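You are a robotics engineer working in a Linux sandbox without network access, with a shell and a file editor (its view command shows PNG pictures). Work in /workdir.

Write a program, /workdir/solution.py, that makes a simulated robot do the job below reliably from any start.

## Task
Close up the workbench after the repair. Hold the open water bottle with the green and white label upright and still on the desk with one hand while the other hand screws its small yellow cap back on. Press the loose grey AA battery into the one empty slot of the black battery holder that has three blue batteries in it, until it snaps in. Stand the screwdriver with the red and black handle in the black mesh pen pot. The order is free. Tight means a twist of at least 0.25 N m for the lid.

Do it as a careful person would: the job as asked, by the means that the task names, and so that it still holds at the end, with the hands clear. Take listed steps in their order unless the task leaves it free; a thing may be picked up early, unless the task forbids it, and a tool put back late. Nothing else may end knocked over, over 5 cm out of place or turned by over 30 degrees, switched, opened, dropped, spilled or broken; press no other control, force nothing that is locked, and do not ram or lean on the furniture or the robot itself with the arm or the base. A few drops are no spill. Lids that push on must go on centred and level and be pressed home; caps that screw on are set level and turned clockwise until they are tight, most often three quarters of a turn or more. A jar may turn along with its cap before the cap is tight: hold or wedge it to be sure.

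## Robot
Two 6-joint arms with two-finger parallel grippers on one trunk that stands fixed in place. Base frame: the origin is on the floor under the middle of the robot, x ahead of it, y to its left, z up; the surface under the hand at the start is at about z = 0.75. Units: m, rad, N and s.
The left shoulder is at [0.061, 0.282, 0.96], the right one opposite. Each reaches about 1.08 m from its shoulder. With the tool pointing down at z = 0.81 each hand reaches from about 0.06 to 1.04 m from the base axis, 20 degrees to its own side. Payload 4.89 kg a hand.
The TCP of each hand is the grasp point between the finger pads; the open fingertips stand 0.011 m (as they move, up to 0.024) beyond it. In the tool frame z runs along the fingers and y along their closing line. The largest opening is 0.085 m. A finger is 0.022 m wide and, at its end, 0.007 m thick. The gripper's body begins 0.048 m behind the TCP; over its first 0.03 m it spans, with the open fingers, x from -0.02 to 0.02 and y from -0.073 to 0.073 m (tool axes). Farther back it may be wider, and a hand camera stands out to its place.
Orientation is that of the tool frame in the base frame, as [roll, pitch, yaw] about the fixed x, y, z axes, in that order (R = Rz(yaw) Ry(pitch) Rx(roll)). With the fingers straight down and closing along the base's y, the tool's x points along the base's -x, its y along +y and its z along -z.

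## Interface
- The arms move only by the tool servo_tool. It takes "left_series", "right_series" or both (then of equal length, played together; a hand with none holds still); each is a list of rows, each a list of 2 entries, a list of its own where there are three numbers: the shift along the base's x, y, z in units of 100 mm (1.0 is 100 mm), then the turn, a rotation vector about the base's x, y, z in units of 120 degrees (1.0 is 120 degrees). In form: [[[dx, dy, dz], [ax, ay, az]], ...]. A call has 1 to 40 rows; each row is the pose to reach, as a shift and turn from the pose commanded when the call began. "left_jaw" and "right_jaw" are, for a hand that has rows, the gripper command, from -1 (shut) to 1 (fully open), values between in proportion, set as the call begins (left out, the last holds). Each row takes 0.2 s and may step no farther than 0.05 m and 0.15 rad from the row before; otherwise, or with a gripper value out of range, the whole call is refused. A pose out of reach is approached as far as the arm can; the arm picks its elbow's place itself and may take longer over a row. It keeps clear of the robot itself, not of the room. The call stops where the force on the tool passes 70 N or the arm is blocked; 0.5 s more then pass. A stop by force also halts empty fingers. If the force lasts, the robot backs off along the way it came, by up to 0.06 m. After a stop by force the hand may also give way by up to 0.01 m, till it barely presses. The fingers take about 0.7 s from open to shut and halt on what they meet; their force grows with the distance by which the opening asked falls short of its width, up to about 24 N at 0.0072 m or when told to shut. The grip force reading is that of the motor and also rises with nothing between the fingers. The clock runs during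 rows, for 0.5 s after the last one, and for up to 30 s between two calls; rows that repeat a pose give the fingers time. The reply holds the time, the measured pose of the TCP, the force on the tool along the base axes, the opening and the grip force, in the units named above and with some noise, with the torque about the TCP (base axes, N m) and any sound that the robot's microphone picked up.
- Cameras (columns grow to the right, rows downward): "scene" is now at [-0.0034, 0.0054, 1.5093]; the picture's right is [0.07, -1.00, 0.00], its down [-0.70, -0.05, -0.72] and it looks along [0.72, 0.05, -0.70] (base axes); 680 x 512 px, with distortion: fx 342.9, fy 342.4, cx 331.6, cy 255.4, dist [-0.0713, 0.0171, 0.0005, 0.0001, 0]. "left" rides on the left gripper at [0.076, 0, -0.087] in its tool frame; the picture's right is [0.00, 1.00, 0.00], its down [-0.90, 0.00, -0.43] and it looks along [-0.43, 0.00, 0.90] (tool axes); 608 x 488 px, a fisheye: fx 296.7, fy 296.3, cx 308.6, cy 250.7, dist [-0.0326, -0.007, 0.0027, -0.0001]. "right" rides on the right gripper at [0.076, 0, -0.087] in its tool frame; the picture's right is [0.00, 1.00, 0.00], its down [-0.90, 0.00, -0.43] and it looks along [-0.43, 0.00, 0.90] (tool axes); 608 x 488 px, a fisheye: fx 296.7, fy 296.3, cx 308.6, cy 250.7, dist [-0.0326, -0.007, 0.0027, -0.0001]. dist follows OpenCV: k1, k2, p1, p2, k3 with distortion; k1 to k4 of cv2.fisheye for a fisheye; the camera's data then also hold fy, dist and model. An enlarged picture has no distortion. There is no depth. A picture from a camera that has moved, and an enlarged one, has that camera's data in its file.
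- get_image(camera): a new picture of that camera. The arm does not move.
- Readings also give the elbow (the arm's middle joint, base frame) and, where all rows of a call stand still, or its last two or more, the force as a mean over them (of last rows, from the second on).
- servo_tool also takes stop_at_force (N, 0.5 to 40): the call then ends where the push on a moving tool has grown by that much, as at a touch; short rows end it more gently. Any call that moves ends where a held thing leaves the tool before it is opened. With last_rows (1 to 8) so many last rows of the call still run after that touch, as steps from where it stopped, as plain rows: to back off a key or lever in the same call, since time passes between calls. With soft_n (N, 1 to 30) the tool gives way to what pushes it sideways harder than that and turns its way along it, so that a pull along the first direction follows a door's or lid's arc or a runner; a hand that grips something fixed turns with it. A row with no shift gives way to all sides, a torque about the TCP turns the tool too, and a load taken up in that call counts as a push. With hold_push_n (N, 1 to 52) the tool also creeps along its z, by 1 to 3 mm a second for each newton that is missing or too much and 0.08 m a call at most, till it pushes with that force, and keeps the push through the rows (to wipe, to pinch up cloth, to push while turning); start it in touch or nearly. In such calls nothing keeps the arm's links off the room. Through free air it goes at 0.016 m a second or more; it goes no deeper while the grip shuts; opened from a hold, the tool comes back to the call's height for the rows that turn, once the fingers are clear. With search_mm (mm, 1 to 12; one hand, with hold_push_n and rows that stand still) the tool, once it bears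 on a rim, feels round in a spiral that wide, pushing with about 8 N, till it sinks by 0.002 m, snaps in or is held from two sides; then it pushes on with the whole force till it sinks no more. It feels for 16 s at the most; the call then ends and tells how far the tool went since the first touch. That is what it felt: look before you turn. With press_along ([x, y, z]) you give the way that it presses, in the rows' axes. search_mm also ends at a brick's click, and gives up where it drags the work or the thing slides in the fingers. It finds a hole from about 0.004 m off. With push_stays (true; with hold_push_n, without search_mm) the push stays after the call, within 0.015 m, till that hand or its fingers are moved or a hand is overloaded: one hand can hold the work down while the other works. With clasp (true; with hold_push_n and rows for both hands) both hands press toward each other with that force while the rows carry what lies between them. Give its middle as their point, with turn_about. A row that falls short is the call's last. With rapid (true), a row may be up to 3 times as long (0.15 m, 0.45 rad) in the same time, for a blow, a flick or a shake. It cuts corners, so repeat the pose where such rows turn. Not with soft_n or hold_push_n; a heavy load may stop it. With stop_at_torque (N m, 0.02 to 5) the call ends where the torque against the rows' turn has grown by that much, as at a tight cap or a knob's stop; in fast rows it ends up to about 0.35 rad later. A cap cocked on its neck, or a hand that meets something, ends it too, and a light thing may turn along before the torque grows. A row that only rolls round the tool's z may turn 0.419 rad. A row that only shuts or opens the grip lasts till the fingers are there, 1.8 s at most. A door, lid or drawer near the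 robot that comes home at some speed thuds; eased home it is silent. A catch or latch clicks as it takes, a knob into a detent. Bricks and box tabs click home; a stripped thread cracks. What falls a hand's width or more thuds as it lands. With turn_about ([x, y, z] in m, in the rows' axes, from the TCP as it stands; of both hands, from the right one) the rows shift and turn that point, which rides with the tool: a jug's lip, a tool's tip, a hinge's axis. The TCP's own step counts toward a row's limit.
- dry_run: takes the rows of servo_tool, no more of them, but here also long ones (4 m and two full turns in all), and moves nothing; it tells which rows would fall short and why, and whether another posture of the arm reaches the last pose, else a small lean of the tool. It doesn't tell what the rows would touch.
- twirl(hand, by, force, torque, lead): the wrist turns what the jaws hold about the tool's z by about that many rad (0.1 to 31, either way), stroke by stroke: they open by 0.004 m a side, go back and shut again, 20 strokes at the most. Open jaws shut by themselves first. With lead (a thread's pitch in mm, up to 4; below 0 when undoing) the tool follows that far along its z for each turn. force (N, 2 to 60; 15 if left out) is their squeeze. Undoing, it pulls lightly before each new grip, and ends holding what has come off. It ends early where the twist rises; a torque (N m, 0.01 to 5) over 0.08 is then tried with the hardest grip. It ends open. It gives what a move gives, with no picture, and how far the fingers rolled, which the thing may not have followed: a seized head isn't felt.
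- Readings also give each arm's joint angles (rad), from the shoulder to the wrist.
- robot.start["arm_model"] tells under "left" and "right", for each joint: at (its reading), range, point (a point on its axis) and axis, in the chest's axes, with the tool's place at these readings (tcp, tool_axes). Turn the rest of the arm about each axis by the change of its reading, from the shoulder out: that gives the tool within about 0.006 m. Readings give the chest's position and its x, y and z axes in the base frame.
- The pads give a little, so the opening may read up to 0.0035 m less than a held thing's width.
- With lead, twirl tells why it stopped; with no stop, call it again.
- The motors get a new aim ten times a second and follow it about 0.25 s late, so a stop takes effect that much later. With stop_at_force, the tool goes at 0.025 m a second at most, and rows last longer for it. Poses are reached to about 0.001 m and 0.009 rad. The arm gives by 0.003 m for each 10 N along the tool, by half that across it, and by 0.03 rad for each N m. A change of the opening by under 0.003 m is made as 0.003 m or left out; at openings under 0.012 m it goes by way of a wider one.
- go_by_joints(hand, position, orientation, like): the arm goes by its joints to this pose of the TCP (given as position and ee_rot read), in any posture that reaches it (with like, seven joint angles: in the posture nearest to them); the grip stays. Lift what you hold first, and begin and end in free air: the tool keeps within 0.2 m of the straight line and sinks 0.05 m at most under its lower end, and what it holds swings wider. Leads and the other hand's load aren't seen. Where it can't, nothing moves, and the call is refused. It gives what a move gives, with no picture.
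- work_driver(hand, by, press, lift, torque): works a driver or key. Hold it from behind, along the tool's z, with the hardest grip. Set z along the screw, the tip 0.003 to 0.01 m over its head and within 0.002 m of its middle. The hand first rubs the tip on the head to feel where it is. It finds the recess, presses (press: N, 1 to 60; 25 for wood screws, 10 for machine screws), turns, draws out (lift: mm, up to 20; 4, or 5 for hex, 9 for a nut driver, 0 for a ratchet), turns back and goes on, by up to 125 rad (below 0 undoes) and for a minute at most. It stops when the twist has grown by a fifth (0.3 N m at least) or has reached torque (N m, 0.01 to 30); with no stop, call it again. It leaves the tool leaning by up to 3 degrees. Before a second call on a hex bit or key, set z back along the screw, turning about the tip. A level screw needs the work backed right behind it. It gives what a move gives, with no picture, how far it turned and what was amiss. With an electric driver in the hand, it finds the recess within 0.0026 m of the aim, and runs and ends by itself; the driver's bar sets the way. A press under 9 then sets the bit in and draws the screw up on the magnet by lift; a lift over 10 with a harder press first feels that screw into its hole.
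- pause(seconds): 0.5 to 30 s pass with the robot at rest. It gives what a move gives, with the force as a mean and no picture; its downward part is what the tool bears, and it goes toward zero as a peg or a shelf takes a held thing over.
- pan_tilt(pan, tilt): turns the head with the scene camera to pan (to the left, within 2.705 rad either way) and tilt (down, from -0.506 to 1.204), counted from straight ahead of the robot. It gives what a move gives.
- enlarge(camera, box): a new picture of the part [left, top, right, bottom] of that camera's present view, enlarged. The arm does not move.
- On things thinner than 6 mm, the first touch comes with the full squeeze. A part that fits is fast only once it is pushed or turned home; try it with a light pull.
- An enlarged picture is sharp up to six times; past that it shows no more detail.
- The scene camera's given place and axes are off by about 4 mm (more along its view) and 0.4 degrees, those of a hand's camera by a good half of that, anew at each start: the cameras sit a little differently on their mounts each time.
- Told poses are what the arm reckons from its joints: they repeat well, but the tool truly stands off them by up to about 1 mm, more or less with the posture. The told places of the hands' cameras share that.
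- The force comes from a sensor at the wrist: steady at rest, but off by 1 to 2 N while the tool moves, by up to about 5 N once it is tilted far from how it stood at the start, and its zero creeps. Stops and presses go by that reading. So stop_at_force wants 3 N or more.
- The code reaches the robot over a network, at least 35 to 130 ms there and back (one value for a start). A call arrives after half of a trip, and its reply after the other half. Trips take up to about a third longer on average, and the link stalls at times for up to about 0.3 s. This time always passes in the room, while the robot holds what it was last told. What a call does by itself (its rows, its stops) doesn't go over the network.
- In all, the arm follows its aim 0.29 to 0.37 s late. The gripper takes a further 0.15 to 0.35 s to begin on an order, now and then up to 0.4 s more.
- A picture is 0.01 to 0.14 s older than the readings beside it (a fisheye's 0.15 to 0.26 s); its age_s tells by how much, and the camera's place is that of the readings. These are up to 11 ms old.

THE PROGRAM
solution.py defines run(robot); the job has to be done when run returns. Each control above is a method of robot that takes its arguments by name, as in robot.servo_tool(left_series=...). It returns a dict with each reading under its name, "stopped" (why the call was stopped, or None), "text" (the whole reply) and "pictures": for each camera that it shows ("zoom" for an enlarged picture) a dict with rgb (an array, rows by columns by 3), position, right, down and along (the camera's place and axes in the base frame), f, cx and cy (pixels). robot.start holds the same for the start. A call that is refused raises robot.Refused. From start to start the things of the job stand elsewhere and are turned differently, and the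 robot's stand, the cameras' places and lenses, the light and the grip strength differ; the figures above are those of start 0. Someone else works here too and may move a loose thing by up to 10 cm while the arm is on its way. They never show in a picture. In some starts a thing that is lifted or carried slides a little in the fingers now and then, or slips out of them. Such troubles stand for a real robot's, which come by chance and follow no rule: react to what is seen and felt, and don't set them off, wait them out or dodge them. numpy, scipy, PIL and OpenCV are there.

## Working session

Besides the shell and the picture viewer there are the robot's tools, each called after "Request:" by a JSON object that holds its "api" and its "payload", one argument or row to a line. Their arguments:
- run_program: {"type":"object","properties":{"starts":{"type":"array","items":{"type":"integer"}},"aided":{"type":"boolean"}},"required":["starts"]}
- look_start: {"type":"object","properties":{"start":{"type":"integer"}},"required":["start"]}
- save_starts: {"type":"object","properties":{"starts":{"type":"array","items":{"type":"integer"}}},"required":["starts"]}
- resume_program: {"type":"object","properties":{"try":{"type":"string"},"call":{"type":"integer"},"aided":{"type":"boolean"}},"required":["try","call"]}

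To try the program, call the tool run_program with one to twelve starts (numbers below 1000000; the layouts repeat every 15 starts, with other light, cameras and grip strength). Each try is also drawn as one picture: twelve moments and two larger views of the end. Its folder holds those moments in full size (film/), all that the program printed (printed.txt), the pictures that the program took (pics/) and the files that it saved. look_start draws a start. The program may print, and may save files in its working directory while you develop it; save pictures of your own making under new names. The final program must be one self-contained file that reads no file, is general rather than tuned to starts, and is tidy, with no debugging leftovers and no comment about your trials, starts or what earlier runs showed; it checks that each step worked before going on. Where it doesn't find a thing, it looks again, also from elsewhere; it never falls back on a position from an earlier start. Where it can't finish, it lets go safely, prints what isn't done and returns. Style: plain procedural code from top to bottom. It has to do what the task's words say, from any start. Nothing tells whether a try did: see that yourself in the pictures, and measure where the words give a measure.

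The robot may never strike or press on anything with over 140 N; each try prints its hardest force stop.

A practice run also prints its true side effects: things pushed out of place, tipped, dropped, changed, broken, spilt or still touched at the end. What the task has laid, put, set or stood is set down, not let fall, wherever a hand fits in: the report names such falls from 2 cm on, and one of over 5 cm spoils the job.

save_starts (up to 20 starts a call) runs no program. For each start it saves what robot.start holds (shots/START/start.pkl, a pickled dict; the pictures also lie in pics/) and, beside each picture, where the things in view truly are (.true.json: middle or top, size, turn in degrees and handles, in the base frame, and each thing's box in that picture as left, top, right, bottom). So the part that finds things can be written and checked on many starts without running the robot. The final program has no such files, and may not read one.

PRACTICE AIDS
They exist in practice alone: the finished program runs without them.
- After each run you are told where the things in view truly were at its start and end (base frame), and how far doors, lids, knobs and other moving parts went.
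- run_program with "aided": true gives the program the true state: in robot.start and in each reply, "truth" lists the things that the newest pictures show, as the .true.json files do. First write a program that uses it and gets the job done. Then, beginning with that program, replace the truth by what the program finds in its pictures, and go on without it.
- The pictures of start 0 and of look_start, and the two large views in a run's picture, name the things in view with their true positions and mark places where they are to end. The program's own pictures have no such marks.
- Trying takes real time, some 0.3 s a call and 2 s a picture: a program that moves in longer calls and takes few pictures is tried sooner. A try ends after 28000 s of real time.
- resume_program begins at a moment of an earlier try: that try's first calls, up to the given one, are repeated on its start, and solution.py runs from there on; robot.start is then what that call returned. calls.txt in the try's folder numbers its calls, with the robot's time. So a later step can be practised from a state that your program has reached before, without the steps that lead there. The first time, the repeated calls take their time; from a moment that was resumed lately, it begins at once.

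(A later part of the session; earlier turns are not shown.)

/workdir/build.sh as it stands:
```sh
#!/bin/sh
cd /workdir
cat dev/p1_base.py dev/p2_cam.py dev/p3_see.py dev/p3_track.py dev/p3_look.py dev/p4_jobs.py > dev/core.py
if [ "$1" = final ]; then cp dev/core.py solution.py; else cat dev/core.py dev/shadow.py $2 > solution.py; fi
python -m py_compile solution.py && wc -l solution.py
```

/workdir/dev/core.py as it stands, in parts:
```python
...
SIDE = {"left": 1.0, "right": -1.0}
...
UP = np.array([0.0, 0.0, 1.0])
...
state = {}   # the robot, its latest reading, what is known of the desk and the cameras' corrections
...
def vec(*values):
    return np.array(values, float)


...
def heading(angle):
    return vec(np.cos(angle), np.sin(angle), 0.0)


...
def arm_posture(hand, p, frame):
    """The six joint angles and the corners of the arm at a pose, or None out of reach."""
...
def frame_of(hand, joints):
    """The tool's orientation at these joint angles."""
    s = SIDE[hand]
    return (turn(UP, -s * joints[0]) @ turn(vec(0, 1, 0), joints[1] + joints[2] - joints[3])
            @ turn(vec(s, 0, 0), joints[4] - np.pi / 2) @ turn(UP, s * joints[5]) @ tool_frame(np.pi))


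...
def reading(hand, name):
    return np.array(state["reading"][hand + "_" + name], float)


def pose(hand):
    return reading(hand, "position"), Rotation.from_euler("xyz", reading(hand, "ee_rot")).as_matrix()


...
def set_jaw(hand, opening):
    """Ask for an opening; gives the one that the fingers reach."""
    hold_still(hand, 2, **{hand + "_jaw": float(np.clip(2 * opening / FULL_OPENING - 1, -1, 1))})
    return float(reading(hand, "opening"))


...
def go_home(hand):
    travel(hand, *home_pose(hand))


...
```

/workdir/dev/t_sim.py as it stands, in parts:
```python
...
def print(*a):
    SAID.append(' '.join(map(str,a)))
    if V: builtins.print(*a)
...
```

```bash
cd /workdir; cat dev/p3_look.py; cat dev/x_dry.py; cat dev/shadow.py; cat /tmp/w/ed.py
```

```text
# ---------------------------------------------------------------- looking round the desk

ANY_SIDE = np.radians(np.arange(0, 360, 20))
LOOK_HEIGHT = 0.36


def look_down(hand, spot, sides=ANY_SIDE):
    """Hold the hand high over a spot, or as near as it can, its camera toward one of these bearings; take a picture."""
    facing, options = pose(hand)[1][:, 0], []
    for aside in (0.0, 0.06, 0.12, 0.18):
        p = in_reach(hand, spot + vec(0, aside * SIDE[hand], 0), LOOK_HEIGHT)
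        for frame in map(tool_frame, sides):
            options.append((wrist_cost(hand, p, frame) + 0.002 * (1 - facing @ frame[:, 0]) + 0.3 * aside, [(p, frame)]))
    _, room, poses = choose(hand, options, FULL_OPENING, surroundings(hand))
    require(room > 0, f"the {hand} hand cannot get over the desk there")
    travel(hand, *poses[0])
    return hand_view(hand, at_height(spot, 0.0), 0.27)


def tour(x, ys, swings=(0.0,)):
    """Wide pictures from a row of places, each taken by the hand on that side; yields each with its place."""
    for hand in HANDS:
        mine = [y for y in ys if (y > np.mean(ys)) == (hand == "left")]
        for index, y in enumerate(sorted(mine, key=lambda y: -y * SIDE[hand])):
            swing = swings[index % len(swings)] * SIDE[hand]
            yield look_down(hand, vec(x, y, 0), [np.pi + swing]), vec(x, y, 0)
        go_home(hand)


def map_desk(views):
    """From the bare wood: where the clutter begins, how far the free strip runs and where things can be laid."""
    grid = desk_grid()
    seen = np.sum([np.isfinite(sample(view, np.float32(view["rgb"][..., 1]), grid)) for view in views], axis=0)
    wood = np.sum([np.linalg.norm(grain_hues(view) - WOOD, axis=2) < 0.1 for view in views], axis=0) / np.maximum(seen, 1)
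    share = wood.sum(axis=0) / np.maximum((seen > 0).sum(axis=0), 250)
    fullest = np.convolve(share, np.ones(51), "same").argmax()
    require(share[fullest] > 0.3, "the desk was not found")
    bare = share > 0.45 * np.median(share[max(fullest - 25, 0):fullest + 26])
    front, end = fullest - np.argmin(bare[fullest::-1]), fullest + np.argmin(bare[fullest:]) - 2
    rows = np.flatnonzero(wood[:, front:end].mean(axis=1) > 0.4)
    require(len(rows) > 150 and end - front > 60, "the desk has no free stretch")
    state.update(back=grid[0, end, 0], strip=(grid[rows[0], 0, 1] + 0.14, grid[rows[-1], 0, 1] - 0.07),
                 bare=grid[rows[0] + 30:rows[-1] - 30:17, front + 30:end - 25:15].reshape(-1, 3))


def best_finds(looks, names, reach=0.27):
    """Note the surest find of each thing in these views; gives the names of those not found."""
    sureness = dict.fromkeys(names, 1.0)
    for view, spot in looks:
        for name in names:
            if sureness[name] < 1.7:
                sure, thing = detect(view, name, spot, reach)
                if sure > sureness[name]:
                    sureness[name], things[name] = sure, thing
    return [name for name in names if sureness[name] == 1.0]


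def strip_tour(depth, swings):
    return list(tour(state["back"] - depth, np.linspace(*state["strip"], 6), swings))


def search_further(names):
    """Look for things that the first tour missed: with the head, then along the strip's front and back."""
    if names:
        spots = [vec(state["back"] - 0.17, y, state["desk"]) for y in np.linspace(*state["strip"], 4)]
        views = [head_view(spot, 0.22) for spot in spots]
        balance(views)
        names = best_finds(zip(views, spots), names)
    for depth, swings in ((0.24, (0.7, -0.7)), (0.04, (-0.7, 0.7))):
        if names:
            names = best_finds(strip_tour(depth, swings), names)
    for name in names:
        print(f"The {name} was not found.")


def survey():
    """Learn the cameras' casts and mounts, the desk's free strip and the places of the loose things."""
    first = [view for view, _ in tour(0.44, (0.40, 0.13, -0.13, -0.40))]
    for hand in HANDS:
        balance([view for view in first if view["camera"] == hand])
    map_desk(first)
    looks = strip_tour(0.15, (0.0, 1.2, -1.2))
    for hand in HANDS:
        mine = [(view, spot) for view, spot in looks if view["camera"] == hand]
        views = [view for view in first if view["camera"] == hand] + [view for view, _ in mine]
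        state["mount"][hand] = fit_mount(views, np.mean([spot for _, spot in mine], axis=0))
    looks = [(mounted(view, state["mount"][view["camera"]]), spot) for view, spot in looks]
    search_further(best_finds(looks, loose))


def find_holder():
    """Go over the clutter, row by row, till the holder shows."""
    for depth, swing in ((0.2, 0.0), (0.05, 0.6), (0.22, -0.6)):
        for look in tour(state["back"] + depth, (0.36, 0.12, -0.12, -0.36), (swing,)):
            if not best_finds([look], ["holder"]):
                return go_home(look[0]["camera"])
    require(False, "the battery holder was not found")


def glance(view, name):
    """Bring a thing's place up to date if this wide picture shows it, there or moved; tells if it does."""
    for reach in (0.01, 0.14):
        sure, thing = detect(view, name, things[name]["at"], reach)
        if sure > 1:
            things[name] = thing
            return True
    return False


def sight(hand, name):
    """Place a thing exactly, from where the hand is; tells if it was seen."""
    for wide_first in (False, True):
        if wide_first and not glance(hand_view(hand, things[name]["at"], 0.16), name):
            return False
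        at, look = things[name]["at"], look_of(name, things[name]["axis"])
        sure, thing = detect(hand_view(hand, at, SPAN[look] + 0.02), name, at, 0.008, look)
        if sure > 0.7:
            things[name] = thing
            return True
    return False


def shows_hollow(hand):
    """Whether the cap, lying flat under the hand, has its open side up."""
    at = things["cap"]["at"]
    return matches(hand_view(hand, at, 0.04), "hollow", at, 0.005, 0.0004, [0.0])[0][0] > LEAST_FIT["hollow"]


def has_moved(hand, name):
    """Whether a thing shows somewhere else than where it was last placed."""
    was = things[name]
    if sight(hand, name) and level_distance(was["at"], things[name]["at"]) > 0.008:
        return True
    things[name] = was
    return False


def overlook(hand, name, sides=ANY_SIDE):
    """Go high over a thing, and bring its place and those of its neighbours up to date."""
    require(name in things, f"the {name} was not found")
    for _ in range(3):
        spot = things[name]["at"]
        view = look_down(hand, spot, sides)
        for other in things:
            if other != name and other in loose and level_distance(things[other]["at"], spot) < 0.3:
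                glance(view, other)
        require(glance(view, name) or sight(hand, name), f"the {name} is no longer there")
        if level_distance(things[name]["at"], spot) < 0.04:
            break


def watch(hand, name, busy=()):
    """Bring a hand to where its camera sees a thing, out of the way of the other arm's coming (busy) poses."""
    target, other, around = things[name]["at"], OTHER[hand], surroundings(hand)
    screen = np.vstack([around["other"]] + [body_balls(other, *place, FULL_OPENING) for place in busy])
    _, coming = route(other, pose(other), (busy or [pose(other)])[-1], FULL_OPENING, surroundings(other, alone=True), 0.05)
    around["other"] = np.vstack([screen] + [body_balls(other, *place, FULL_OPENING) for place in (coming or [])[::2]])
    options = []
    for side, way, distance in np.mgrid[2.1:4.3:1.05, 0:6.2:np.pi / 6, 0.06:0.37:0.06].reshape(3, -1).T:
        p, frame = at_height(target + distance * heading(way), LOOK_HEIGHT), tool_frame(side)
        eye = p + frame @ LENS_PLACE
        across, down, along = (target - eye) @ frame @ LENS_AXES
        if abs(across) < along and abs(down) < 0.8 * along:
            line = np.c_[np.linspace(eye, target, 20), np.linspace(0, 0.045, 20)][3:-2]
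            own = np.vstack([hand_balls(p, frame, reading(hand, "opening")), load_balls(hand, p, frame)])
            hidden = max(-gap_between(line, np.vstack([screen, own])), -gap_to_posts(line, posts([name])), 0)
            options.append((wrist_cost(hand, p, frame) + 0.03 * level_distance(eye, target) + 0.6 * hidden, [(p, frame)]))
    _, room, poses = choose(hand, options, FULL_OPENING, around)
    require(room > 0, f"the {hand} hand has no place to watch the {name} from")
    travel(hand, *poses[0])


def fk(hand, joints):
    s = SIDE[hand]; swing = -s * joints[0]; ahead, across = heading(swing), heading(swing + np.pi / 2)
    shoulder = vec(0.06, 0.42 * s, 0.96)
    fore = shoulder + 0.425 * (ahead * np.sin(joints[1]) + UP * np.cos(joints[1])) + 0.392 * (ahead * np.sin(joints[1] + joints[2]) + UP * np.cos(joints[1] + joints[2]))
    pitch = joints[1] + joints[2] - joints[3]
    link = ahead * np.cos(pitch) - UP * np.sin(pitch)
    frame = frame_of(hand, joints)
    return fore + 0.1 * link - 0.134 * s * across + 0.242 * frame[:, 2], frame


def dry(hand, poses):
    p0, frame0 = pose(hand)
    rows, last = [], np.zeros(3)
    for p, frame in poses:
        v = Rotation.from_matrix(frame @ frame0.T).as_rotvec()
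        rows.append([((p - p0) / 0.1).tolist(), (v / np.radians(120)).tolist()])
    return state["robot"].dry_run(**{hand + "_series": rows})


def run(robot):
    import pickle
    state.update(robot=robot, reading=robot.start, desk=0.75, back=0.45, steady=None, potted=False)
    go_home("right"); go_home("left")
    out = []
    for hand, bottle, side in (("left", vec(0.395, 0.084, 0), np.radians(30)), ("right", vec(0.456, -0.107, 0), np.radians(-20))):
        frame = tool_frame(side, np.pi / 2 - np.radians(28)) * vec(-1, -1, 1)
        p = at_height(bottle, 0.11) - 0.003 * heading(side)
        way = sweep(hand, pose(hand), (p - 0.075 * heading(side) + 0.12 * UP, frame), 0.04)
        way = way[::2] + way[-1:] + [(p - b * heading(side), frame) for b in np.arange(0.075, -0.001, -0.015)]
        builtins.print(hand, len(way), [np.round(arm_posture(hand, *x)[0], 2) for x in way[-7:]])
        builtins.print(dry(hand, way)["text"][:900])
    pickle.dump(out, open("dry.pkl", "wb"))


# ---- development only: logs against the truth, never used for control
import pickle, builtins, time, sys, traceback
LOG = []
def dev(*a):
    with open('dev.txt', 'a') as f:
        builtins.print('%6.1f' % state['reading']['time_s'], *a, file=f)
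def print(*a):
    dev('SAY', *a); builtins.print('%.0f' % state['reading']['time_s'], *a)
NAMES = {'bottle': 'water bottle', 'cap': 'lid', 'pot': 'pen pot', 'screwdriver': 'cross-head screwdriver', 'battery': 'AA battery', 'holder': "spare holder's second slot"}
TRUE = {}
def mm(v): return np.round(np.asarray(v) * 1000, 1)
_command = command
def command(name, **arguments):
    reply = _command(name, **arguments)
    if 'truth' in reply and reply.get('pictures'):
        state['truth'] = reply['truth']
        for key, full in NAMES.items():
            ts = [t for t in reply['truth'] if t['name'] == full]
            hand = [h for h in held if held[h]['name'] == key]
            was = carried(hand[0])['at'] if hand else np.array(TRUE[key]['centre']) if key in TRUE else None
            if key == 'battery':
                ts = [t for t in ts if (t['centre'][2] < 0.7585 and t['centre'][1] > -0.3) or was is not None and np.linalg.norm(np.array(t['centre']) - was) < 0.013]
            if ts:
                t = min(ts, key=lambda t: np.linalg.norm(np.array(t['centre']) - was) if was is not None else 0)
                if key in TRUE and key not in [h['name'] for h in held.values()] and np.linalg.norm(np.array(t['centre']) - TRUE[key]['centre']) > 0.006:
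                    dev('TRUE MOVE', key, TRUE[key]['centre'], 'seen at %.0f' % TRUE[key]['t'], '->', t['centre'], t['yaw'], t['tilt'])
                TRUE[key] = dict(t, t=state['reading']['time_s'], n=state.get('n', 0) + 1)
        state['n'] = state.get('n', 0) + 1
    if 'left_position' in reply:
        notes = [l for l in reply['text'].split('\n') if not l.startswith(('left', 'right', 'chest', 'head', 'time_s'))]
        if notes or reply['stopped']:
            dev('   ', name, [n[:90] for n in notes])
    return reply
def fresh(name):
    return TRUE[name] if name in TRUE and TRUE[name]['n'] == state['n'] else None
_enlarged = enlarged
def enlarged(camera, middle, half):
    view = _enlarged(camera, middle, half)
    callers = [f.name for f in traceback.extract_stack()][::-1]
    tag = [c for c in callers if c not in ('enlarged', 'hand_view', 'head_view', '_close_view')][0].strip('_<>')
    view['n'] = len(LOG)
    LOG.append(dict(tag=tag, callers=callers[:7], view={k: v for k, v in view.items() if k != 'rgb'}, truth=state.get('truth'), true={k: dict(v) for k, v in TRUE.items()},
                    poses={h: pose(h) for h in HANDS}, opening={h: float(reading(h, 'opening')) for h in HANDS}, time=state['reading']['time_s'], n=len(LOG), finds=[],
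                    held={h: {k: v for k, v in x.items() if k != 'view'} for h, x in held.items()}))
    cv2.imwrite('v%03d_%s.png' % (len(LOG) - 1, tag), view['rgb'][:, :, ::-1])
    return view
_detect = detect
def detect(view, name, middle, reach, look=None):
    sure, thing = _detect(view, name, middle, reach, look)
    if look is None: return sure, thing
    e = LOG[view['n']]; t = e['true'].get(name)
    e['finds'].append(dict(name=name, look=look, middle=middle, reach=reach, sure=sure, **thing))
    if reach < 0.2 and sure > 0 or sure > 0.9:
        err = mm((thing['at'] - t['centre'])[:2]) if t else None
        ang = (np.degrees(bearing(thing['axis'])) - t['yaw'] + 180 * (name == 'screwdriver') + 180) % 360 - 180 if t and look in TURNS else 0
        dev('find v%d' % view['n'], view['camera'][0], look, 'reach %.3f sure %.2f' % (reach, sure), 'err', err, '%.1f' % ang, *(('tilt', t['tilt']) if t and name == 'cap' else ()))
    return sure, thing
_matches = matches
def matches(view, look, *a):
    found = _matches(view, look, *a)
    if look == 'hollow': dev('hollow v%d %.2f' % (view['n'], found[0][0]), 'tilt', TRUE['cap']['tilt'])
    return found
_follow = follow
def follow(hand):
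    _follow(hand)
    h = held[hand]; t = fresh(h['name']); c = carried(hand); p, fr = pose(hand)
    dev('follow v%d' % (len(LOG) - 1), h['name'], 'slid', mm(h['at'] - h['first']['at']), '%.1f deg roll %.0f q %.2f' % (*np.degrees(state['slide'][0][2:]), state['slide'][1]),
        'elev %.1f' % np.degrees(np.arcsin(c['axis'][2])), *(('err', mm(fr.T @ (c['at'] - t['centre'])), 'tilt', t['tilt'], 'at', t['centre']) if t else ()))
_slide_between = slide_between
def slide_between(*a):
    state['slide'] = _slide_between(*a)
    return state['slide']
def logged(name, show):
    inner = globals()[name]
    def outer(*a, **k):
        result = inner(*a, **k)
        dev(name, show(result, *a))
        return result
    outer.__name__ = name
    globals()[name] = outer
logged('fit_mount', lambda r, *a: (mm(LENS_AXES @ r[:3]), np.round(np.degrees(r[3:]), 2)))
logged('grain_matches', lambda r, *a: len(r))
logged('map_desk', lambda r, *a: (round(state['back'], 3), np.round(state['strip'], 2), len(state['bare']), {k: np.round(v, 2) for k, v in state['cast'].items()}))
logged('touch_top', lambda r, *a: mm(r))
logged('rim_darkness', lambda r, *a: round(r, 2))
logged('red_over_pot', lambda r, *a: r)
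logged('tighten', lambda r, h: (r, reading(h, 'torque'), reading(h, 'force')))
logged('feel_towards', lambda r, h, p: (r, mm(pose(h)[0] - p), 'tip', mm(tips(h)), 'held', mm(carried(h)['at'][2] - 0.75) if h in held else None))
logged('press_home', lambda r, h: mm(tips(h) - 0.012))
for _name in ('plan_grasp', 'plan_hold', 'plan_pot', 'plan_rest'):
    logged(_name, lambda r, h, *a: (h, 'room %.3f' % r[1], np.round(r[2][0][1][:, 2], 2) if r[2] else None, np.round(r[2][0][1][:, 0], 2) if r[2] else None))
for _name in ('survey', 'cap_bottle', 'fit_battery', 'stand_screwdriver', 'put_down'):
    logged(_name, lambda r, *a: 'DONE cpu %.0f' % time.process_time())
_run = run
def run(robot):
    for camera in ('left', 'right', 'scene'):
        if camera not in (robot.start.get('pictures') or {}):
            robot.start['pictures'] = dict(robot.start.get('pictures') or {}, **robot.get_image(camera=camera)['pictures'])
    try:
        _run(robot)
    finally:
        pickle.dump(dict(log=LOG, state={k: v for k, v in state.items() if k in ('mount', 'cast', 'back', 'strip', 'bare', 'desk')}), open('log.pkl', 'wb'))
def sub(path, old, new, count=1):
    path='/workdir/dev/'+path
    s=open(path).read(); assert s.count(old)>=1, (path, old); open(path,'w').write(s.replace(old,new,count))
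def swap(path, start, end, new):
    path='/workdir/dev/'+path
    s=open(path).read(); a=s.index(start); b=s.index(end,a+1) if end else len(s)
    open(path,'w').write(s[:a]+new+s[b:])
```

```bash
cd /workdir; cat dev/p2_cam.py dev/p3_see.py dev/p3_track.py
```

```text
# ---------------------------------------------------------------- cameras

LENS_PLACE = vec(0.076, 0.0, -0.087)
LENS_AXES = np.array([[0.0, 1.0, 0.0], [-0.9022, 0.0, -0.4311], [-0.4311, 0.0, 0.9022]]).T


def mounted(view, mount):
    """A view with its camera shifted and turned a little, in the camera's own axes."""
    return dict(view, eye=view["eye"] + view["axes"] @ mount[:3], axes=view["axes"] @ turn(mount[3:], 1.0))


def project(view, points):
    local = (points - view["eye"]) @ view["axes"]
    return local[..., :2] / np.maximum(local[..., 2:], 1e-3) * view["f"] + view["centre"]


def rays(view, pixels):
    flat = (pixels - view["centre"]) / view["f"]
    return np.concatenate([flat, np.ones_like(flat[..., :1])], axis=-1) @ view["axes"].T


def on_level(view, pixels, z):
    """Where the rays through these pixels meet a level plane."""
    way = rays(view, pixels)
    return view["eye"] + way * (z - view["eye"][2]) / np.minimum(way[..., 2:], -1e-3)


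def enlarged(camera, middle, half):
    height, width = state["robot"].start["pictures"][camera]["rgb"].shape[:2]
    half = int(np.clip(half, 30, height / 2 - 1))
    u, v = int(np.clip(middle[0], half, width - half)), int(np.clip(middle[1], half, height - half))
    picture = command("enlarge", camera=camera, box=[u - half, v - half, u + half, v + half])["pictures"]["zoom"]
    return {"rgb": np.asarray(picture["rgb"]), "camera": camera, "eye": np.array(picture["position"]),
            "axes": np.column_stack([picture["right"], picture["down"], picture["along"]]),
            "f": picture["f"], "centre": vec(picture["cx"], picture["cy"])}


def hand_view(hand, point, radius):
    """An enlarged picture, from where the hand is, of a ball round a point."""
    p, frame = pose(hand)
    lens = state["robot"].start["pictures"][hand]
    local = (frame.T @ (point - p) - LENS_PLACE) @ LENS_AXES
    off_axis = np.arctan2(np.linalg.norm(local[:2]), local[2])
    middle = vec(lens["cx"], lens["cy"]) + lens["f"] * off_axis * unit(local[:2] + 1e-9)
    view = enlarged(hand, middle, lens["f"] * np.arctan(radius / np.linalg.norm(local)))
    return mounted(dict(view, eye=p + frame @ LENS_PLACE, axes=frame @ LENS_AXES), state["mount"][hand])


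def head_view(point, radius):
    """Turn the head to a point and take an enlarged picture of a ball round it."""
    lens = state["robot"].start["pictures"]["scene"]
    way = point - np.array(lens["position"])
    dip = np.arctan2(-way[2], np.linalg.norm(way[:2]))
    tilt = min(dip, 1.2)
    command("pan_tilt", pan=float(bearing(way)), tilt=float(tilt))
    middle = vec(lens["cx"], lens["cy"] + lens["f"] * np.tan(dip - tilt))
    return enlarged("scene", middle, lens["f"] * radius / np.linalg.norm(way))


def sample(view, image, points):
    """An image's values where these points show; NaN outside the picture."""
    pixels = project(view, points).astype(np.float32).reshape(len(points), -1, 2)
    return cv2.remap(image, pixels, None, cv2.INTER_LINEAR, borderValue=np.nan).reshape(points.shape[:-1])


def level_grid(middle, count, pitch, height):
    """Points on a level plane, count of them to each side of the middle: rows along y, columns along x."""
    xs, ys = np.meshgrid(*[np.arange(-count, count + 1) * pitch] * 2)
    return at_height(middle, height) + np.dstack([xs, ys, 0 * xs])


def level_map(view, image, middle, count, pitch, height):
    """An image laid flat on such a plane."""
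    blur = 0.35 * pitch * view["f"] / np.linalg.norm(at_height(middle, height) - view["eye"])
    return sample(view, cv2.GaussianBlur(image, (0, 0), blur), level_grid(middle, count, pitch, height))


def grain_matches(views, middle):
    """Where patches of the desk's grain show in pairs of views: rows of the two views and the two pixels."""
    grid, flats, found = level_grid(middle, 480, 0.0007, 0.0), [], []
    for view in views:
        flat = sample(view, np.log(view["rgb"].astype(np.float32).sum(axis=2) + 20), grid)
        flats.append(cv2.GaussianBlur(flat, (0, 0), 1.0) - cv2.GaussianBlur(flat, (0, 0), 4.0))
    for first, second in zip(*np.triu_indices(len(views), 1)):
        for row, column in np.mgrid[48:913:32, 48:913:32].reshape(2, -1).T:
            patch = flats[first][row - 22:row + 23, column - 22:column + 23]
            window = flats[second][row - 46:row + 47, column - 46:column + 47]
            if grid[row, column, 0] > state["back"] - 0.015 or np.isnan(patch.sum() + window.sum()):
                continue
            fits = cv2.matchTemplate(window, patch, cv2.TM_CCOEFF_NORMED)
            _, best, _, (u, v) = cv2.minMaxLoc(fits)
            if best > 0.6 and 0 < min(u, v) and max(u, v) < 48:
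                before, after = vec(fits[v, u - 1], fits[v - 1, u]), vec(fits[v, u + 1], fits[v + 1, u])
                shift = vec(u, v) - 24 + (before - after) / (2 * (before + after - 2 * best) - 1e-9)
                found.append([first, second, *project(views[first], grid[row, column]),
                              *project(views[second], grid[row, column] + 0.0007 * vec(*shift, 0))])
    return np.array(found).reshape(-1, 6)


def fit_mount(views, middle):
    """How a hand's camera sits off its nominal place, from views of the desk that have to agree."""
    pairs = grain_matches(views, middle)
    usual = np.repeat([0.003, 0.005], 3)

    def misfit(size):
        gaps = np.zeros((len(pairs), 3))
        for index, view in enumerate(views):
            for side, sign in ((0, 1), (1, -1)):
                rows = pairs[:, side] == index
                pixels = pairs[rows, 2 + 2 * side:4 + 2 * side]
                gaps[rows] += sign * on_level(mounted(view, size * usual), pixels, state["desk"])
        return np.append(gaps[:, :2] / 0.0005, 0.1 * np.sqrt(len(pairs) + 100) * size)

    rough = least_squares(misfit, np.zeros(6), loss="soft_l1").x
    return least_squares(misfit, rough, loss="cauchy").x * usual


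# ---------------------------------------------------------------- finding things in a picture

WOOD = vec(0.27, -0.10)  # the desk's red and blue against its green, as logarithms


def ramp(values, zero, one):
    return np.clip((values - zero) / (one - zero), 0, 1)


def light_and_hue(view, blur):
    """The logarithms of a picture's green, and of its red and blue against that, less the camera's cast."""
    logs = np.log(cv2.GaussianBlur(view["rgb"].astype(np.float32), (0, 0), blur) + 6)
    return logs[..., 1], logs[..., ::2] - logs[..., 1:2] - np.float32(state["cast"][view["camera"]])


def desk_grid():
    return level_grid(vec(0.5, 0.0, 0.0), 350, 0.002, 0.0)


def grain_hues(view):
    """The hue at each point of the desk's grid that shows streaks along the desk, as wood does; else NaN."""
    grid = desk_grid()
    light = sample(view, light_and_hue(view, 0.8)[0], grid)
    across, along = [np.nan_to_num(cv2.Sobel(light, -1, *way)) ** 2 for way in ((1, 0), (0, 1))]
    streaks = cv2.GaussianBlur((across - along) / (across + along + 0.002), (0, 0), 5)
    hue = light_and_hue(view, 3)[1]
    return np.dstack([np.where(streaks > 0.3, sample(view, hue[..., k].copy(), grid), np.nan) for k in (0, 1)])


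def balance(views):
    """Take a camera's colour cast from the bare wood in its pictures."""
    hues, wood = np.vstack([grain_hues(view)[::3, ::3].reshape(-1, 2) for view in views]), WOOD
    for radius in (0.2, 0.14, 0.10, 0.08, 0.06):
        wood = np.median(np.vstack([wood, hues[np.linalg.norm(hues - wood, axis=1) < radius]]), axis=0)
    state["cast"][views[0]["camera"]] += wood - WOOD


def colours(view):
    """Maps of how much each pixel has of the colours that tell the things apart."""
    if "colours" not in view:
        light, hue = light_and_hue(view, 0.8)
        a, b = hue[..., 0], hue[..., 1]
        green = ramp(-(a + b) / 2, -0.05, 0.08) * ramp(a, 0.28, 0.16)
        plain = ramp(a, 0.5, 0.4) * ramp(b, -0.36, -0.26) * ramp(b, 0.2, 0.12)
        view["colours"] = {
            "yellow": ramp(b, -0.3, -0.65) * ramp(a, 0.65, 0.5) * ramp(a, -0.2, -0.05),
            "tinged": ramp(b, -0.12, -0.5) * ramp(a, 0.65, 0.5) * ramp(a, -0.2, -0.05),
            "red": ramp(a, 0.5, 0.8) * ramp(b, -0.45, -0.25),
            "blue": ramp(b, -0.1, 0.4) * ramp(a, 0.9, 0.7),
            "green": green, "plain": plain,
            "pale": np.maximum(plain * ramp(a - b, 0.4, 0.25), green),
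            "grey": np.maximum(ramp(a - b, 0.6, 0.0), 0.8 * green),
            "dark": ramp(light, 5.5, 1.8)}
    return view["colours"]


def ring(inner, outer):
    return lambda u, v, slant: np.minimum(np.hypot(u, v) - inner, outer - np.hypot(u, v))


def boxes(*limits):
    return lambda u, v, slant: np.max([np.min([u - u0, u1 - u, v - v0, v1 - v], axis=0)
                                       for u0, u1, v0, v1 in limits], axis=0)


def round_wheel(inner, outer):
    """A band between two distances from the outline that the cap has on its side, seen at a slant."""
    def shape(u, v, slant):
        w = np.linspace(-16, 16, 17)[:, None, None]
        out = np.maximum(abs(u - slant[0] * w) - 6.5, np.hypot(v - slant[1] * w, w) - 16).min(axis=0)
        return np.minimum(out - inner, outer - out)
    return shape


def stripes(half_length, half_width, *middles):
    return [(-half_length, half_length, v - half_width, v + half_width) for v in middles]


# What each thing looks like, in mm along its axis (u) and to the left of it (v). Each mark is
# a colour, a height over the desk, where it is, where it is not, and the least contrast that counts.
# The holder's middle is its empty slot, and its axis points to that slot's plus end.
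# The "wheel" is the cap on its side, and the "hollow" is what the cap shows when it is upside down.
BLUE_CELLS = (14.9, -14.9, -29.8)
END_WALLS = [(25.5, 28, -36, 21), (-28, -25.5, -36, 21)]
MARKS = {
    "cap": [("yellow", 7, ring(-9, 17.5), ring(19, 28), 0.3), ("plain", 3, ring(23, 34), ring(-9, 14), 0.3)],
    "wheel": [("yellow", 16, round_wheel(-30, 0), round_wheel(1.5, 5), 0.3),
              ("plain", 16, round_wheel(6, 16), round_wheel(-30, -2), 0.3)],
    "hollow": [("dark", 13, ring(10.5, 13), ring(14, 15.4), 0.03)],
    "bottle": [("tinged", 200, ring(13.3, 16), ring(17.5, 24), 0.15),
               ("tinged", 200, ring(13.3, 16), ring(-9, 8), 0.15), ("pale", 90, ring(-9, 30), None, 0.2)],
    "capped": [("yellow", 210, ring(-9, 17), ring(19, 26), 0.3), ("pale", 90, ring(24, 30), None, 0.2)],
    "pot": [("grey", 4, ring(-9, 38), ring(42, 48), 0.1), ("dark", 96, ring(38.3, 40.5), ring(42, 45), 0.025),
            ("pale", 4, ring(-9, 36), None, 0.2)],
    "screwdriver": [("red", 15, boxes((-55, -18, -7, 7)), boxes((-85, -60, -9, 9), (-2, 20, -9, 9)), 0.1),
                    ("dark", 10, boxes((-70, -15, -9.5, 9.5), (-15, 4, -7, 7)),
                     boxes((-70, 4, 12, 17), (-70, 4, -17, -12), (-83, -73, -9, 9), (6, 16, -9, 9)), 0.05),
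                    ("grey", 9, boxes((8, 70, -1.5, 1.5)), boxes((8, 70, 3, 6), (8, 70, -6, -3)), 0.06)],
    "battery": [("green", 11, boxes(*stripes(24, 7, 0)), boxes(*stripes(34, 3, 12, -12)), 0.05),
                ("grey", 7, boxes(*stripes(24, 7.2, 0)), boxes(*stripes(24, 2.7, 10.3, -10.3)), 0.08),
                ("grey", 13, boxes((14, 24.5, -4, 4), (-24.5, -14, -4, 4)),
                 boxes((24.5, 32, -4, 4), (-32, -24.5, -4, 4)), 0.08),
                ("plain", 0, ring(30, 40), None, 0.2)],
    "holder": [("dark", 16, boxes(*stripes(23, 7, 0)), boxes(*stripes(24, 4.5, *BLUE_CELLS)), 0.04),
               ("dark", 14, boxes(*stripes(24, 1.2, 22.4, 7.4, -7.4, -22.4, -37.2)),
                boxes(*stripes(24, 4.5, *BLUE_CELLS)), 0.04),
               ("dark", 17, boxes(*END_WALLS), boxes(*stripes(24, 4.5, *BLUE_CELLS)), 0.04),
               ("blue", 16, boxes(*stripes(24.5, 6.5, *BLUE_CELLS)), boxes(*stripes(23, 6, 0), *END_WALLS), 0.08)]}
SPAN = {"cap": 0.035, "wheel": 0.04, "hollow": 0.016, "bottle": 0.031, "capped": 0.031, "pot": 0.049,
        "screwdriver": 0.087, "battery": 0.041, "holder": 0.05}
TURNS = {"wheel": 180, "screwdriver": 360, "battery": 180, "holder": 360}
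LEAST_FIT = {"cap": 0.55, "wheel": 0.65, "hollow": 0.35, "bottle": 0.18, "capped": 0.42, "pot": 0.2,
             "screwdriver": 0.25, "battery": 0.25, "holder": 0.19}
MIDDLE_HEIGHT = {"cap": CAP_HEIGHT / 2, "wheel": CAP_RADIUS, "bottle": 0.2, "capped": 0.2, "pot": 0.05,
                 "screwdriver": HANDLE_RADIUS, "battery": CELL_RADIUS, "holder": 0.01}


def mean_and_spread(flat, area):
    kernel = (area / area.sum()).astype(np.float32)
    mean = cv2.filter2D(flat, -1, kernel)
    return mean, np.maximum(cv2.filter2D(flat ** 2, -1, kernel) - mean ** 2, 0)


def matches(view, look, middle, reach, pitch, angles, count=1):
    """The best fits (0 to 1) of a thing's marks within reach of a point, each with its place and angle."""
    cells, border = int(reach / pitch), int(SPAN[look] / pitch) + 1
    flats = [level_map(view, colours(view)[colour], middle, cells + border, pitch, height / 1000)
             for colour, height, *_ in MARKS[look]]
    allowed = cv2.blur(np.isfinite(flats[0]).astype(np.float32), (border + 1, border + 1)) > 0.99
    if look != "holder":
        allowed &= level_grid(middle, cells + border, pitch, 0.0)[..., 0] < state["back"] + 0.025
    flats = np.nan_to_num(flats)
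    xs, ys = np.meshgrid(*[np.arange(-border, border + 1) * pitch * 1000] * 2)
    fits = np.array([allowed] * len(angles), np.float32)
    for fit, angle in zip(fits, angles):
        u, v = xs * np.cos(angle) + ys * np.sin(angle), ys * np.cos(angle) - xs * np.sin(angle)
        slant = turn(UP, -angle) @ (view["eye"] - middle) / (view["eye"] - middle)[2]
        for flat, (_, _, inside, outside, least) in zip(flats, MARKS[look]):
            (high, spread), (low, other) = [mean_and_spread(flat, ramp(shape(u, v, slant), -500 * pitch, 500 * pitch))
                                            if shape else (0, 0) for shape in (inside, outside)]
            fit *= np.maximum(high - low, 0) / np.sqrt((high - low) ** 2 + 2 * (spread + other) + least ** 2)
    fits = fits[:, border:-border, border:-border]
    best, found = fits.max(axis=0), []
    for _ in range(count):
        _, peak, _, (column, row) = cv2.minMaxLoc(best)
        found.append((peak, middle + pitch * vec(column - cells, row - cells, 0), angles[fits[:, row, column].argmax()]))
        cv2.circle(best, (column, row), int(0.02 / pitch), 0, -1)
    return found


def look_of(name, axis):
    """The marks by which a thing that lies with this axis is known."""
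    if name == "cap" and abs(axis[2]) < 0.5:
        return "wheel"
    return "capped" if name == "bottle" and "cap" not in loose else name


def detect(view, name, middle, reach, look=None):
    """The best find of a thing within reach of a point: how sure it is (1 is enough), and its place and axis."""
    if look is None:
        looks = sorted({look_of(name, axis) for axis in (UP, heading(0.0))})
        return max((detect(view, name, middle, reach, look) for look in looks), key=lambda find: find[0])
    turns, angles = look in TURNS, -np.radians(np.arange(0, TURNS.get(look, 1), 10))
    found = matches(view, look, middle, reach, 0.0022 if turns else 0.0015, angles, 4)
    if look == "wheel":
        found = matches(view, look, found[0][1], 0.008, 0.0015, angles)
    for pitch, spread in ((0.001, 2.5), (0.0004, 0.8)):
        swings = np.radians(spread * np.arange(-2 * turns, 2 * turns + 1))
        found = [max((matches(view, look, at, 4.5 * pitch, pitch, angle + swings)[0]
                      for fit, at, angle in found if fit >= 0.3 * found[0][0]), key=lambda find: find[0])]
    fit, at, angle = found[0]
    axis = heading(angle) if turns else UP
    if name in ("cap", "battery") and name in things and axis @ things[name]["axis"] < 0:
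        axis = -axis
    return fit / LEAST_FIT[look], {"at": at_height(at, MIDDLE_HEIGHT[look]), "axis": axis}


# ---------------------------------------------------------------- following a thing in the fingers

# The part of each thing that is watched, as a cylinder (its ends along the axis and its radius),
# and the colour difference that shows its outline or its print whatever the light.
WATCHED = {"cap": (-CAP_HEIGHT / 2, CAP_HEIGHT / 2, CAP_RADIUS, (0, 1, -1)),
           "battery": (-0.025, 0.025, CELL_RADIUS, (0, 1, -1)),
           "screwdriver": (-0.062, -0.002, 0.009, (1, -1, 0))}
USUAL_SLIDE = vec(0.004, 0.004, 0.12, 0.3)  # along x, along z, swing, roll about its own axis


def edges(view, name, blur):
    """The edges of a thing's colour in a picture, all brought to about one strength."""
    tint = view["rgb"].astype(np.float32) @ np.float32(WATCHED[name][3])
    band = cv2.GaussianBlur(tint, (0, 0), blur) - cv2.GaussianBlur(tint, (0, 0), 2.5 * blur)
    return band / np.sqrt(cv2.GaussianBlur(band ** 2, (0, 0), 3 * blur) + 30.0)


def in_tool(view, p, frame):
    return dict(view, eye=frame.T @ (view["eye"] - p), axes=frame.T @ view["axes"])


def watched_points(view, name, thing):
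    """Where the picture's rays meet a held thing; of the plain cap, only those along its outline."""
    first, last, radius, _ = WATCHED[name]
    height, width = view["rgb"].shape[:2]
    ways = rays(view, np.mgrid[0:width:4, 0:height:4].reshape(2, -1).T.astype(float))
    depths = (thing["at"] - view["eye"]) @ view["axes"][:, 2] + np.arange(-0.05, 0.05, 0.0005)
    offsets = (view["eye"] - thing["at"] + ways[:, None] * depths[:, None]).astype(np.float32)
    along = offsets @ thing["axis"]
    out = np.linalg.norm(np.cross(offsets, thing["axis"]), axis=2) - radius
    rounded = (out + along - last) / np.sqrt(2) + 0.0016
    outside = np.max([out, first - along, along - last, rounded], axis=0)
    nearest = outside.min(axis=1)
    step, used = (outside < 0).argmax(axis=1), nearest < -0.001
    if name == "cap":
        step, used = outside.argmin(axis=1), abs(nearest + 0.0003) < 0.0012
    return (thing["at"] + offsets[np.arange(len(ways)), step])[used, None]


def slid(points, slide):
    """Points of a held thing after it slid along the pads and swung about the closing line at the fingertips."""
    pivot = vec(0, 0, 0.018)
    return (points - pivot) @ turn(vec(0, 1, 0), slide[2]).T + pivot + vec(slide[0], 0, slide[1])


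def slide_between(before, after, name, thing):
    """How a held thing has slid between two pictures, and how well (up to 1) they then agree."""
    points = watched_points(before, name, thing)
    tries = np.mgrid[-2.5:2.6:0.2, -1.5:1.6:1.5, -1.5:1.6:1.5, -2:2.1:0.5].reshape(4, -1).T
    for blur in (6.0, 4.0) if name == "screwdriver" else (4.0, 2.5, 1.6):
        wanted, seen = sample(before, edges(before, name, blur), points).ravel(), edges(after, name, blur)

        def misfit(size):
            rolled = thing["at"] + (points - thing["at"]) @ turn(thing["axis"], size[3] * USUAL_SLIDE[3]).T
            found = sample(after, seen, slid(rolled, size * USUAL_SLIDE)).ravel()
            return np.append(np.nan_to_num(found - wanted, nan=1.0) / np.sqrt(len(points)), 0.1 * size)

        def slopes(size):
            return np.column_stack([(misfit(size + step) - misfit(size - step)) / 0.04 for step in 0.02 * np.eye(4)])

        tries = [least_squares(misfit, size, slopes, max_nfev=15).x
                 for size in sorted(tries, key=lambda size: np.sum(misfit(size) ** 2))[:4]]
    size = min(tries, key=lambda size: np.sum(misfit(size) ** 2))
    return size * USUAL_SLIDE, 1 - np.sum(misfit(size) ** 2) / (2 * np.nanvar(wanted))


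def rim_darkness(view, end, outward):
    """How plainly an end of the battery has the dark rim that only its minus end has round the metal."""
    across = unit(np.cross(UP, outward))
    angles = np.radians(np.arange(-110, 111, 10))[:, None]
    spokes = np.sin(angles) * across + np.cos(angles) * np.cross(across, outward)
    circles = np.array([radius * spokes for radius in (0.0042, 0.0063, 0.0082)])
    light = np.log(cv2.GaussianBlur(view["rgb"][..., 0].astype(np.float32), (0, 0), 0.7) + 6)
    contrasts = []
    for out, aside in np.mgrid[-0.003:0.0031:0.00015, -0.002:0.0021:0.0003].reshape(2, -1).T:
        metal, rim, beside = sample(view, light, end + out * outward + aside * across + circles)
        contrasts.append(np.percentile(np.nan_to_num(np.minimum(metal, beside) - rim), 30))
    return max(contrasts)
```

```bash
cd /workdir; ls runs | tail -5; cat runs/022*/printed.txt | cut -c1-1200
```

```text
021_start52
021_start54
021_start56
021_start58
022_start58
left 30 [array([1.12, 0.2 , 2.12, 2.18, 2.65, 1.73]), array([1.12, 0.48, 2.2 , 2.53, 2.65, 1.73]), array([1.09, 0.48, 2.22, 2.62, 2.65, 1.67]), array([1.06, 0.49, 2.23, 2.7 , 2.65, 1.6 ]), array([1.03, 0.51, 2.24, 2.79, 2.65, 1.53]), array([0.99, 0.52, 2.25, 2.87, 2.65, 1.46]), array([0.96, 0.53, 2.26, 2.96, 2.65, 1.39])]
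left hand would fall short: row 27, 28, 29, 30 (row 27: the arm would meet the robot's body; short by 0.008 m and 0.0 rad; no clear posture reaches the last pose from here; it does with the tool turned by [-0.105, -0.07, -0.227] rad about the base axes)
right 27 [array([0.97, 0.23, 2.31, 2.98, 2.6 , 1.06]), array([0.97, 0.59, 2.34, 3.37, 2.6 , 1.06]), array([0.93, 0.6 , 2.34, 3.43, 2.58, 1.  ]), array([0.9 , 0.62, 2.33, 3.49, 2.56, 0.95]), array([0.86, 0.63, 2.32, 3.54, 2.54, 0.9 ]), array([0.83, 0.64, 2.31, 3.58, 2.52, 0.85]), array([0.79, 0.65, 2.3 , 3.62, 2.5 , 0.8 ])]
right hand would fall short: row 20, 21, 22 (row 20: the arm would meet the robot's body; short by 0.013 m and 0.07 rad; another posture of the arm reaches the last pose)
```

```bash
cd /workdir; cat > dev/x_dry2.py <<'EOF'


def fk(hand, joints):
    s = SIDE[hand]; swing = -s * joints[0]; ahead, across = heading(swing), heading(swing + np.pi / 2)
    shoulder = vec(0.06, 0.42 * s, 0.96)
    fore = shoulder + 0.425 * (ahead * np.sin(joints[1]) + UP * np.cos(joints[1])) + 0.392 * (ahead * np.sin(joints[1] + joints[2]) + UP * np.cos(joints[1] + joints[2]))
    pitch = joints[1] + joints[2] - joints[3]
    link = ahead * np.cos(pitch) - UP * np.sin(pitch)
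    frame = frame_of(hand, joints)
    return fore + 0.1 * link - 0.134 * s * across + 0.242 * frame[:, 2], frame


def dry(hand, poses):
    p0, frame0 = pose(hand)
    rows = []
    for p, frame in poses:
        v = Rotation.from_matrix(frame @ frame0.T).as_rotvec()
        rows.append([((p - p0) / 0.1).tolist(), (v / np.radians(120)).tolist()])
    return state["robot"].dry_run(**{hand + "_series": rows})


def run(robot):
    import pickle, time
    state.update(robot=robot, reading=robot.start, desk=0.75, back=0.45, steady=None, potted=False)
    go_home("right"); go_home("left")
    out = []
    hand = "left"
    rng = np.random.default_rng(int(abs(robot.start["left_position"][0]) * 1e4))
    t0 = time.time()
    for k in range(150):
        if k % 25 == 0:
            set_jaw(hand, rng.choice([0.085, 0.085, 0.05, 0.02]))
        j0 = arm_posture(hand, *pose(hand))[0]
        j = vec(0.1, 0.25, rng.uniform(1.5, 2.45), rng.uniform(1.8, 4.3) if k % 3 else rng.uniform(-0.9, 1.8), 1.57, rng.uniform(-2.9, 2.9))
        js = [j0 + (j - j0) * f / 12 for f in range(1, 13)]
        js += [np.r_[j[:4], q5, j[5]] for q5 in np.linspace(1.65, 2.9, 28)]
        try:
            text = dry(hand, [fk(hand, x) for x in js])["text"]
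        except robot.Refused as e:
            text = "REFUSED " + str(e)
        out.append((float(reading(hand, "opening")), js, text))
        pickle.dump(out, open("dry.pkl", "wb"))
        if time.time() - t0 > 400: break
    builtins.print(len(out), time.time() - t0)
EOF
./build.sh x dev/x_dry2.py
```

```text
1622 solution.py
```

Request:
{"api": "run_program", "payload": {
  "starts": [0,1,2,6],
  "aided": true
}}

```text
start 0: the program ran to its end; ended at 30 s after 158 calls; force stops 0; side effects: none; picture: runs/023_start0/film.png
truly, at the start (base frame, m): water bottle middle [0.572, 0.132, 0.856], turned -77.0 degrees; spare holder's second slot middle [0.922, 0.373, 0.76], turned 122.0 degrees; cross-head screwdriver middle [0.52, -0.352, 0.759], turned 107.0 degrees; pen pot middle [0.589, -0.075, 0.799], turned -18.0 degrees; jumper wire middle [0.715, 0.491, 0.83]; jumper wire middle [0.707, 0.507, 0.833]; near flywheel middle [0.725, 0.574, 0.9], turned to -0.0 degrees (shut 0.0, open 360.0); adapter cord middle [0.655, 0.234, 0.752]; AA battery middle [0.57, 0.23, 0.757], turned -90.0 degrees; lid middle [0.51, -0.01, 0.756], turned -90.0 degrees; target box middle [0.783, -0.12, 0.851], turned -90.0 degrees; hot glue stick middle [0.768, 0.312, 0.763], turned -16.0 degrees; hot glue stick middle [0.771, 0.323, 0.763], turned -16.0 degrees; hot glue stick middle [0.774, 0.335, 0.763], turned -16.0 degrees; jumper wire middle [0.746, 0.39, 0.762]; opened glue stick pack middle [0.775, 0.349, 0.76], turned -106.0 degrees
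truly, at the end (base frame, m): water bottle middle [0.572, 0.132, 0.856], turned -77.0 degrees; spare holder's second slot middle [0.922, 0.373, 0.76], turned 122.0 degrees; cross-head screwdriver middle [0.52, -0.352, 0.759], turned 107.0 degrees; pen pot middle [0.589, -0.075, 0.799], turned -18.0 degrees; near flywheel middle [0.725, 0.574, 0.9], turned to -0.0 degrees (shut 0.0, open 360.0); jumper wire middle [0.707, 0.507, 0.833]; AA battery middle [0.57, 0.23, 0.757], turned -90.0 degrees; jumper wire middle [0.715, 0.491, 0.83]
truly, parts that move: near flywheel turns from 0 (shut) to 360 (open) degrees: -0 at the start, -0 to -0 on the way, -0 at the end; far flywheel turns from 0 (shut) to 360 (open) degrees: -0 at the start, -0 to -0 on the way, -0 at the end
150 74.23833394050598

start 1: the program ran to its end; ended at 25 s after 158 calls; force stops 0; side effects: none; picture: runs/023_start1/film.png
truly, at the start (base frame, m): water bottle middle [0.483, -0.114, 0.856], turned -25.0 degrees; cross-head screwdriver middle [0.39, -0.416, 0.759], turned 85.0 degrees; pen pot middle [0.493, -0.257, 0.799], turned 94.0 degrees; target box middle [0.683, -0.22, 0.851], turned -90.0 degrees; AA battery middle [0.47, 0.13, 0.757], turned -90.0 degrees
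truly, at the end (base frame, m): water bottle middle [0.483, -0.114, 0.856], turned -25.0 degrees; cross-head screwdriver middle [0.39, -0.416, 0.759], turned 85.0 degrees; pen pot middle [0.493, -0.257, 0.799], turned 94.0 degrees; near flywheel middle [0.626, 0.474, 0.9], turned to -0.0 degrees (shut 0.0, open 360.0); jumper wire middle [0.607, 0.407, 0.833]; jumper wire middle [0.615, 0.391, 0.83]; launcher turret middle [0.678, 0.583, 0.974], turned to 0.0 degrees (shut 0.0, open 30.0); far flywheel middle [0.731, 0.474, 0.902], turned to -0.0 degrees (shut 0.0, open 360.0); jumper wire middle [0.629, 0.448, 0.81]; jumper wire middle [0.592, 0.4, 0.776]; jumper wire middle [0.584, 0.401, 0.763]; usb plug middle [0.603, 0.391, 0.767], turned -90.0 degrees; barrel plug middle [0.582, 0.34, 0.758], turned -178.0 degrees; test button middle [0.616, -0.435, 0.771], slid to -0.0 (shut 0.0, open 0.002); jumper wire middle [0.586, 0.431, 0.758]; target box middle [0.683, -0.22, 0.851], turned -90.0 degrees
truly, parts that move: test button slides from 0 (shut) to 2 (open) mm: -0 at the start, -0 to -0 on the way, -0 at the end; near flywheel turns from 0 (shut) to 360 (open) degrees: -0 at the start, -0 to -0 on the way, -0 at the end; launcher turret turns from 0 (shut) to 30 (open) degrees: 0 at the start, 0 to 0 on the way, 0 at the end; far flywheel turns from 0 (shut) to 360 (open) degrees: -0 at the start, -0 to -0 on the way, -0 at the end
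150 68.90950632095337

start 2: the program ran to its end; ended at 30 s after 158 calls; force stops 0; side effects: none; picture: runs/023_start2/film.png
truly, at the start (base frame, m): water bottle middle [0.578, -0.053, 0.856], turned -10.0 degrees; cross-head screwdriver middle [0.487, -0.337, 0.759], turned -113.0 degrees; pen pot middle [0.608, -0.229, 0.799], turned 9.0 degrees; target box middle [0.783, -0.12, 0.851], turned -90.0 degrees; test button middle [0.716, -0.335, 0.771], slid to -0.0 (shut 0.0, open 0.002); lid middle [0.51, -0.01, 0.756], turned -90.0 degrees; battery tester middle [0.725, -0.335, 0.767], turned -90.0 degrees; AA battery middle [0.57, 0.23, 0.757], turned -90.0 degrees; adapter cord middle [0.655, 0.234, 0.752]
truly, at the end (base frame, m): water bottle middle [0.578, -0.053, 0.856], turned -10.0 degrees; cross-head screwdriver middle [0.487, -0.337, 0.759], turned -113.0 degrees; pen pot middle [0.608, -0.229, 0.799], turned 9.0 degrees; near flywheel middle [0.726, 0.574, 0.9], turned to -0.0 degrees (shut 0.0, open 360.0); jumper wire middle [0.707, 0.507, 0.833]; AA battery middle [0.57, 0.23, 0.757], turned -90.0 degrees; jumper wire middle [0.715, 0.491, 0.83]
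truly, parts that move: test button slides from 0 (shut) to 2 (open) mm: -0 at the start, -0 to -0 on the way, -0 at the end; near flywheel turns from 0 (shut) to 360 (open) degrees: -0 at the start, -0 to -0 on the way, -0 at the end
150 70.60295939445496

start 6: the program ran to its end; ended at 36 s after 158 calls; force stops 0; side effects: none; picture: runs/023_start6/film.png
truly, at the start (base frame, m): water bottle middle [0.353, 0.085, 0.856], turned 97.0 degrees; spare holder's second slot middle [0.772, 0.322, 0.76], turned 122.0 degrees; cross-head screwdriver middle [0.421, -0.171, 0.759], turned -171.0 degrees; pen pot middle [0.375, -0.273, 0.799], turned 139.0 degrees; target box middle [0.633, -0.17, 0.851], turned -90.0 degrees; near flywheel middle [0.576, 0.524, 0.9], turned to -0.0 degrees (shut 0.0, open 360.0); jumper wire middle [0.565, 0.441, 0.83]; jumper wire middle [0.557, 0.457, 0.833]; far flywheel middle [0.681, 0.524, 0.902], turned to -0.0 degrees (shut 0.0, open 360.0); test button middle [0.566, -0.385, 0.771], slid to -0.0 (shut 0.0, open 0.002); hot glue stick middle [0.618, 0.261, 0.763], turned -16.0 degrees; hot glue stick middle [0.621, 0.273, 0.763], turned -16.0 degrees; hot glue stick middle [0.624, 0.285, 0.763], turned -16.0 degrees; battery tester middle [0.575, -0.385, 0.767], turned -90.0 degrees; jumper wire middle [0.596, 0.339, 0.762]; opened glue stick pack middle [0.625, 0.299, 0.76], turned -106.0 degrees
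truly, at the end (base frame, m): water bottle middle [0.353, 0.085, 0.856], turned 97.0 degrees; spare holder's second slot middle [0.772, 0.322, 0.76], turned 122.0 degrees; cross-head screwdriver middle [0.421, -0.171, 0.759], turned -171.0 degrees; pen pot middle [0.375, -0.273, 0.799], turned 139.0 degrees; near flywheel middle [0.576, 0.524, 0.9], turned to -0.0 degrees (shut 0.0, open 360.0); jumper wire middle [0.557, 0.457, 0.833]; jumper wire middle [0.565, 0.441, 0.83]; launcher turret middle [0.628, 0.633, 0.974], turned to 0.0 degrees (shut 0.0, open 30.0); far flywheel middle [0.681, 0.524, 0.902], turned to -0.0 degrees (shut 0.0, open 360.0); jumper wire middle [0.579, 0.498, 0.81]; jumper wire middle [0.542, 0.45, 0.776]; test button middle [0.566, -0.385, 0.771], slid to -0.0 (shut 0.0, open 0.002); barrel plug middle [0.532, 0.39, 0.758], turned -178.0 degrees; usb plug middle [0.553, 0.441, 0.767], turned -90.0 degrees; jumper wire middle [0.534, 0.451, 0.763]; jumper wire middle [0.552, 0.358, 0.755]
truly, parts that move: near flywheel turns from 0 (shut) to 360 (open) degrees: -0 at the start, -0 to -0 on the way, -0 at the end; far flywheel turns from 0 (shut) to 360 (open) degrees: -0 at the start, -0 to -0 on the way, -0 at the end; test button slides from 0 (shut) to 2 (open) mm: -0 at the start, -0 to -0 on the way, -0 at the end; launcher turret turns from 0 (shut) to 30 (open) degrees: 0 at the start, 0 to 0 on the way, 0 at the end
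150 82.26536583900452
```

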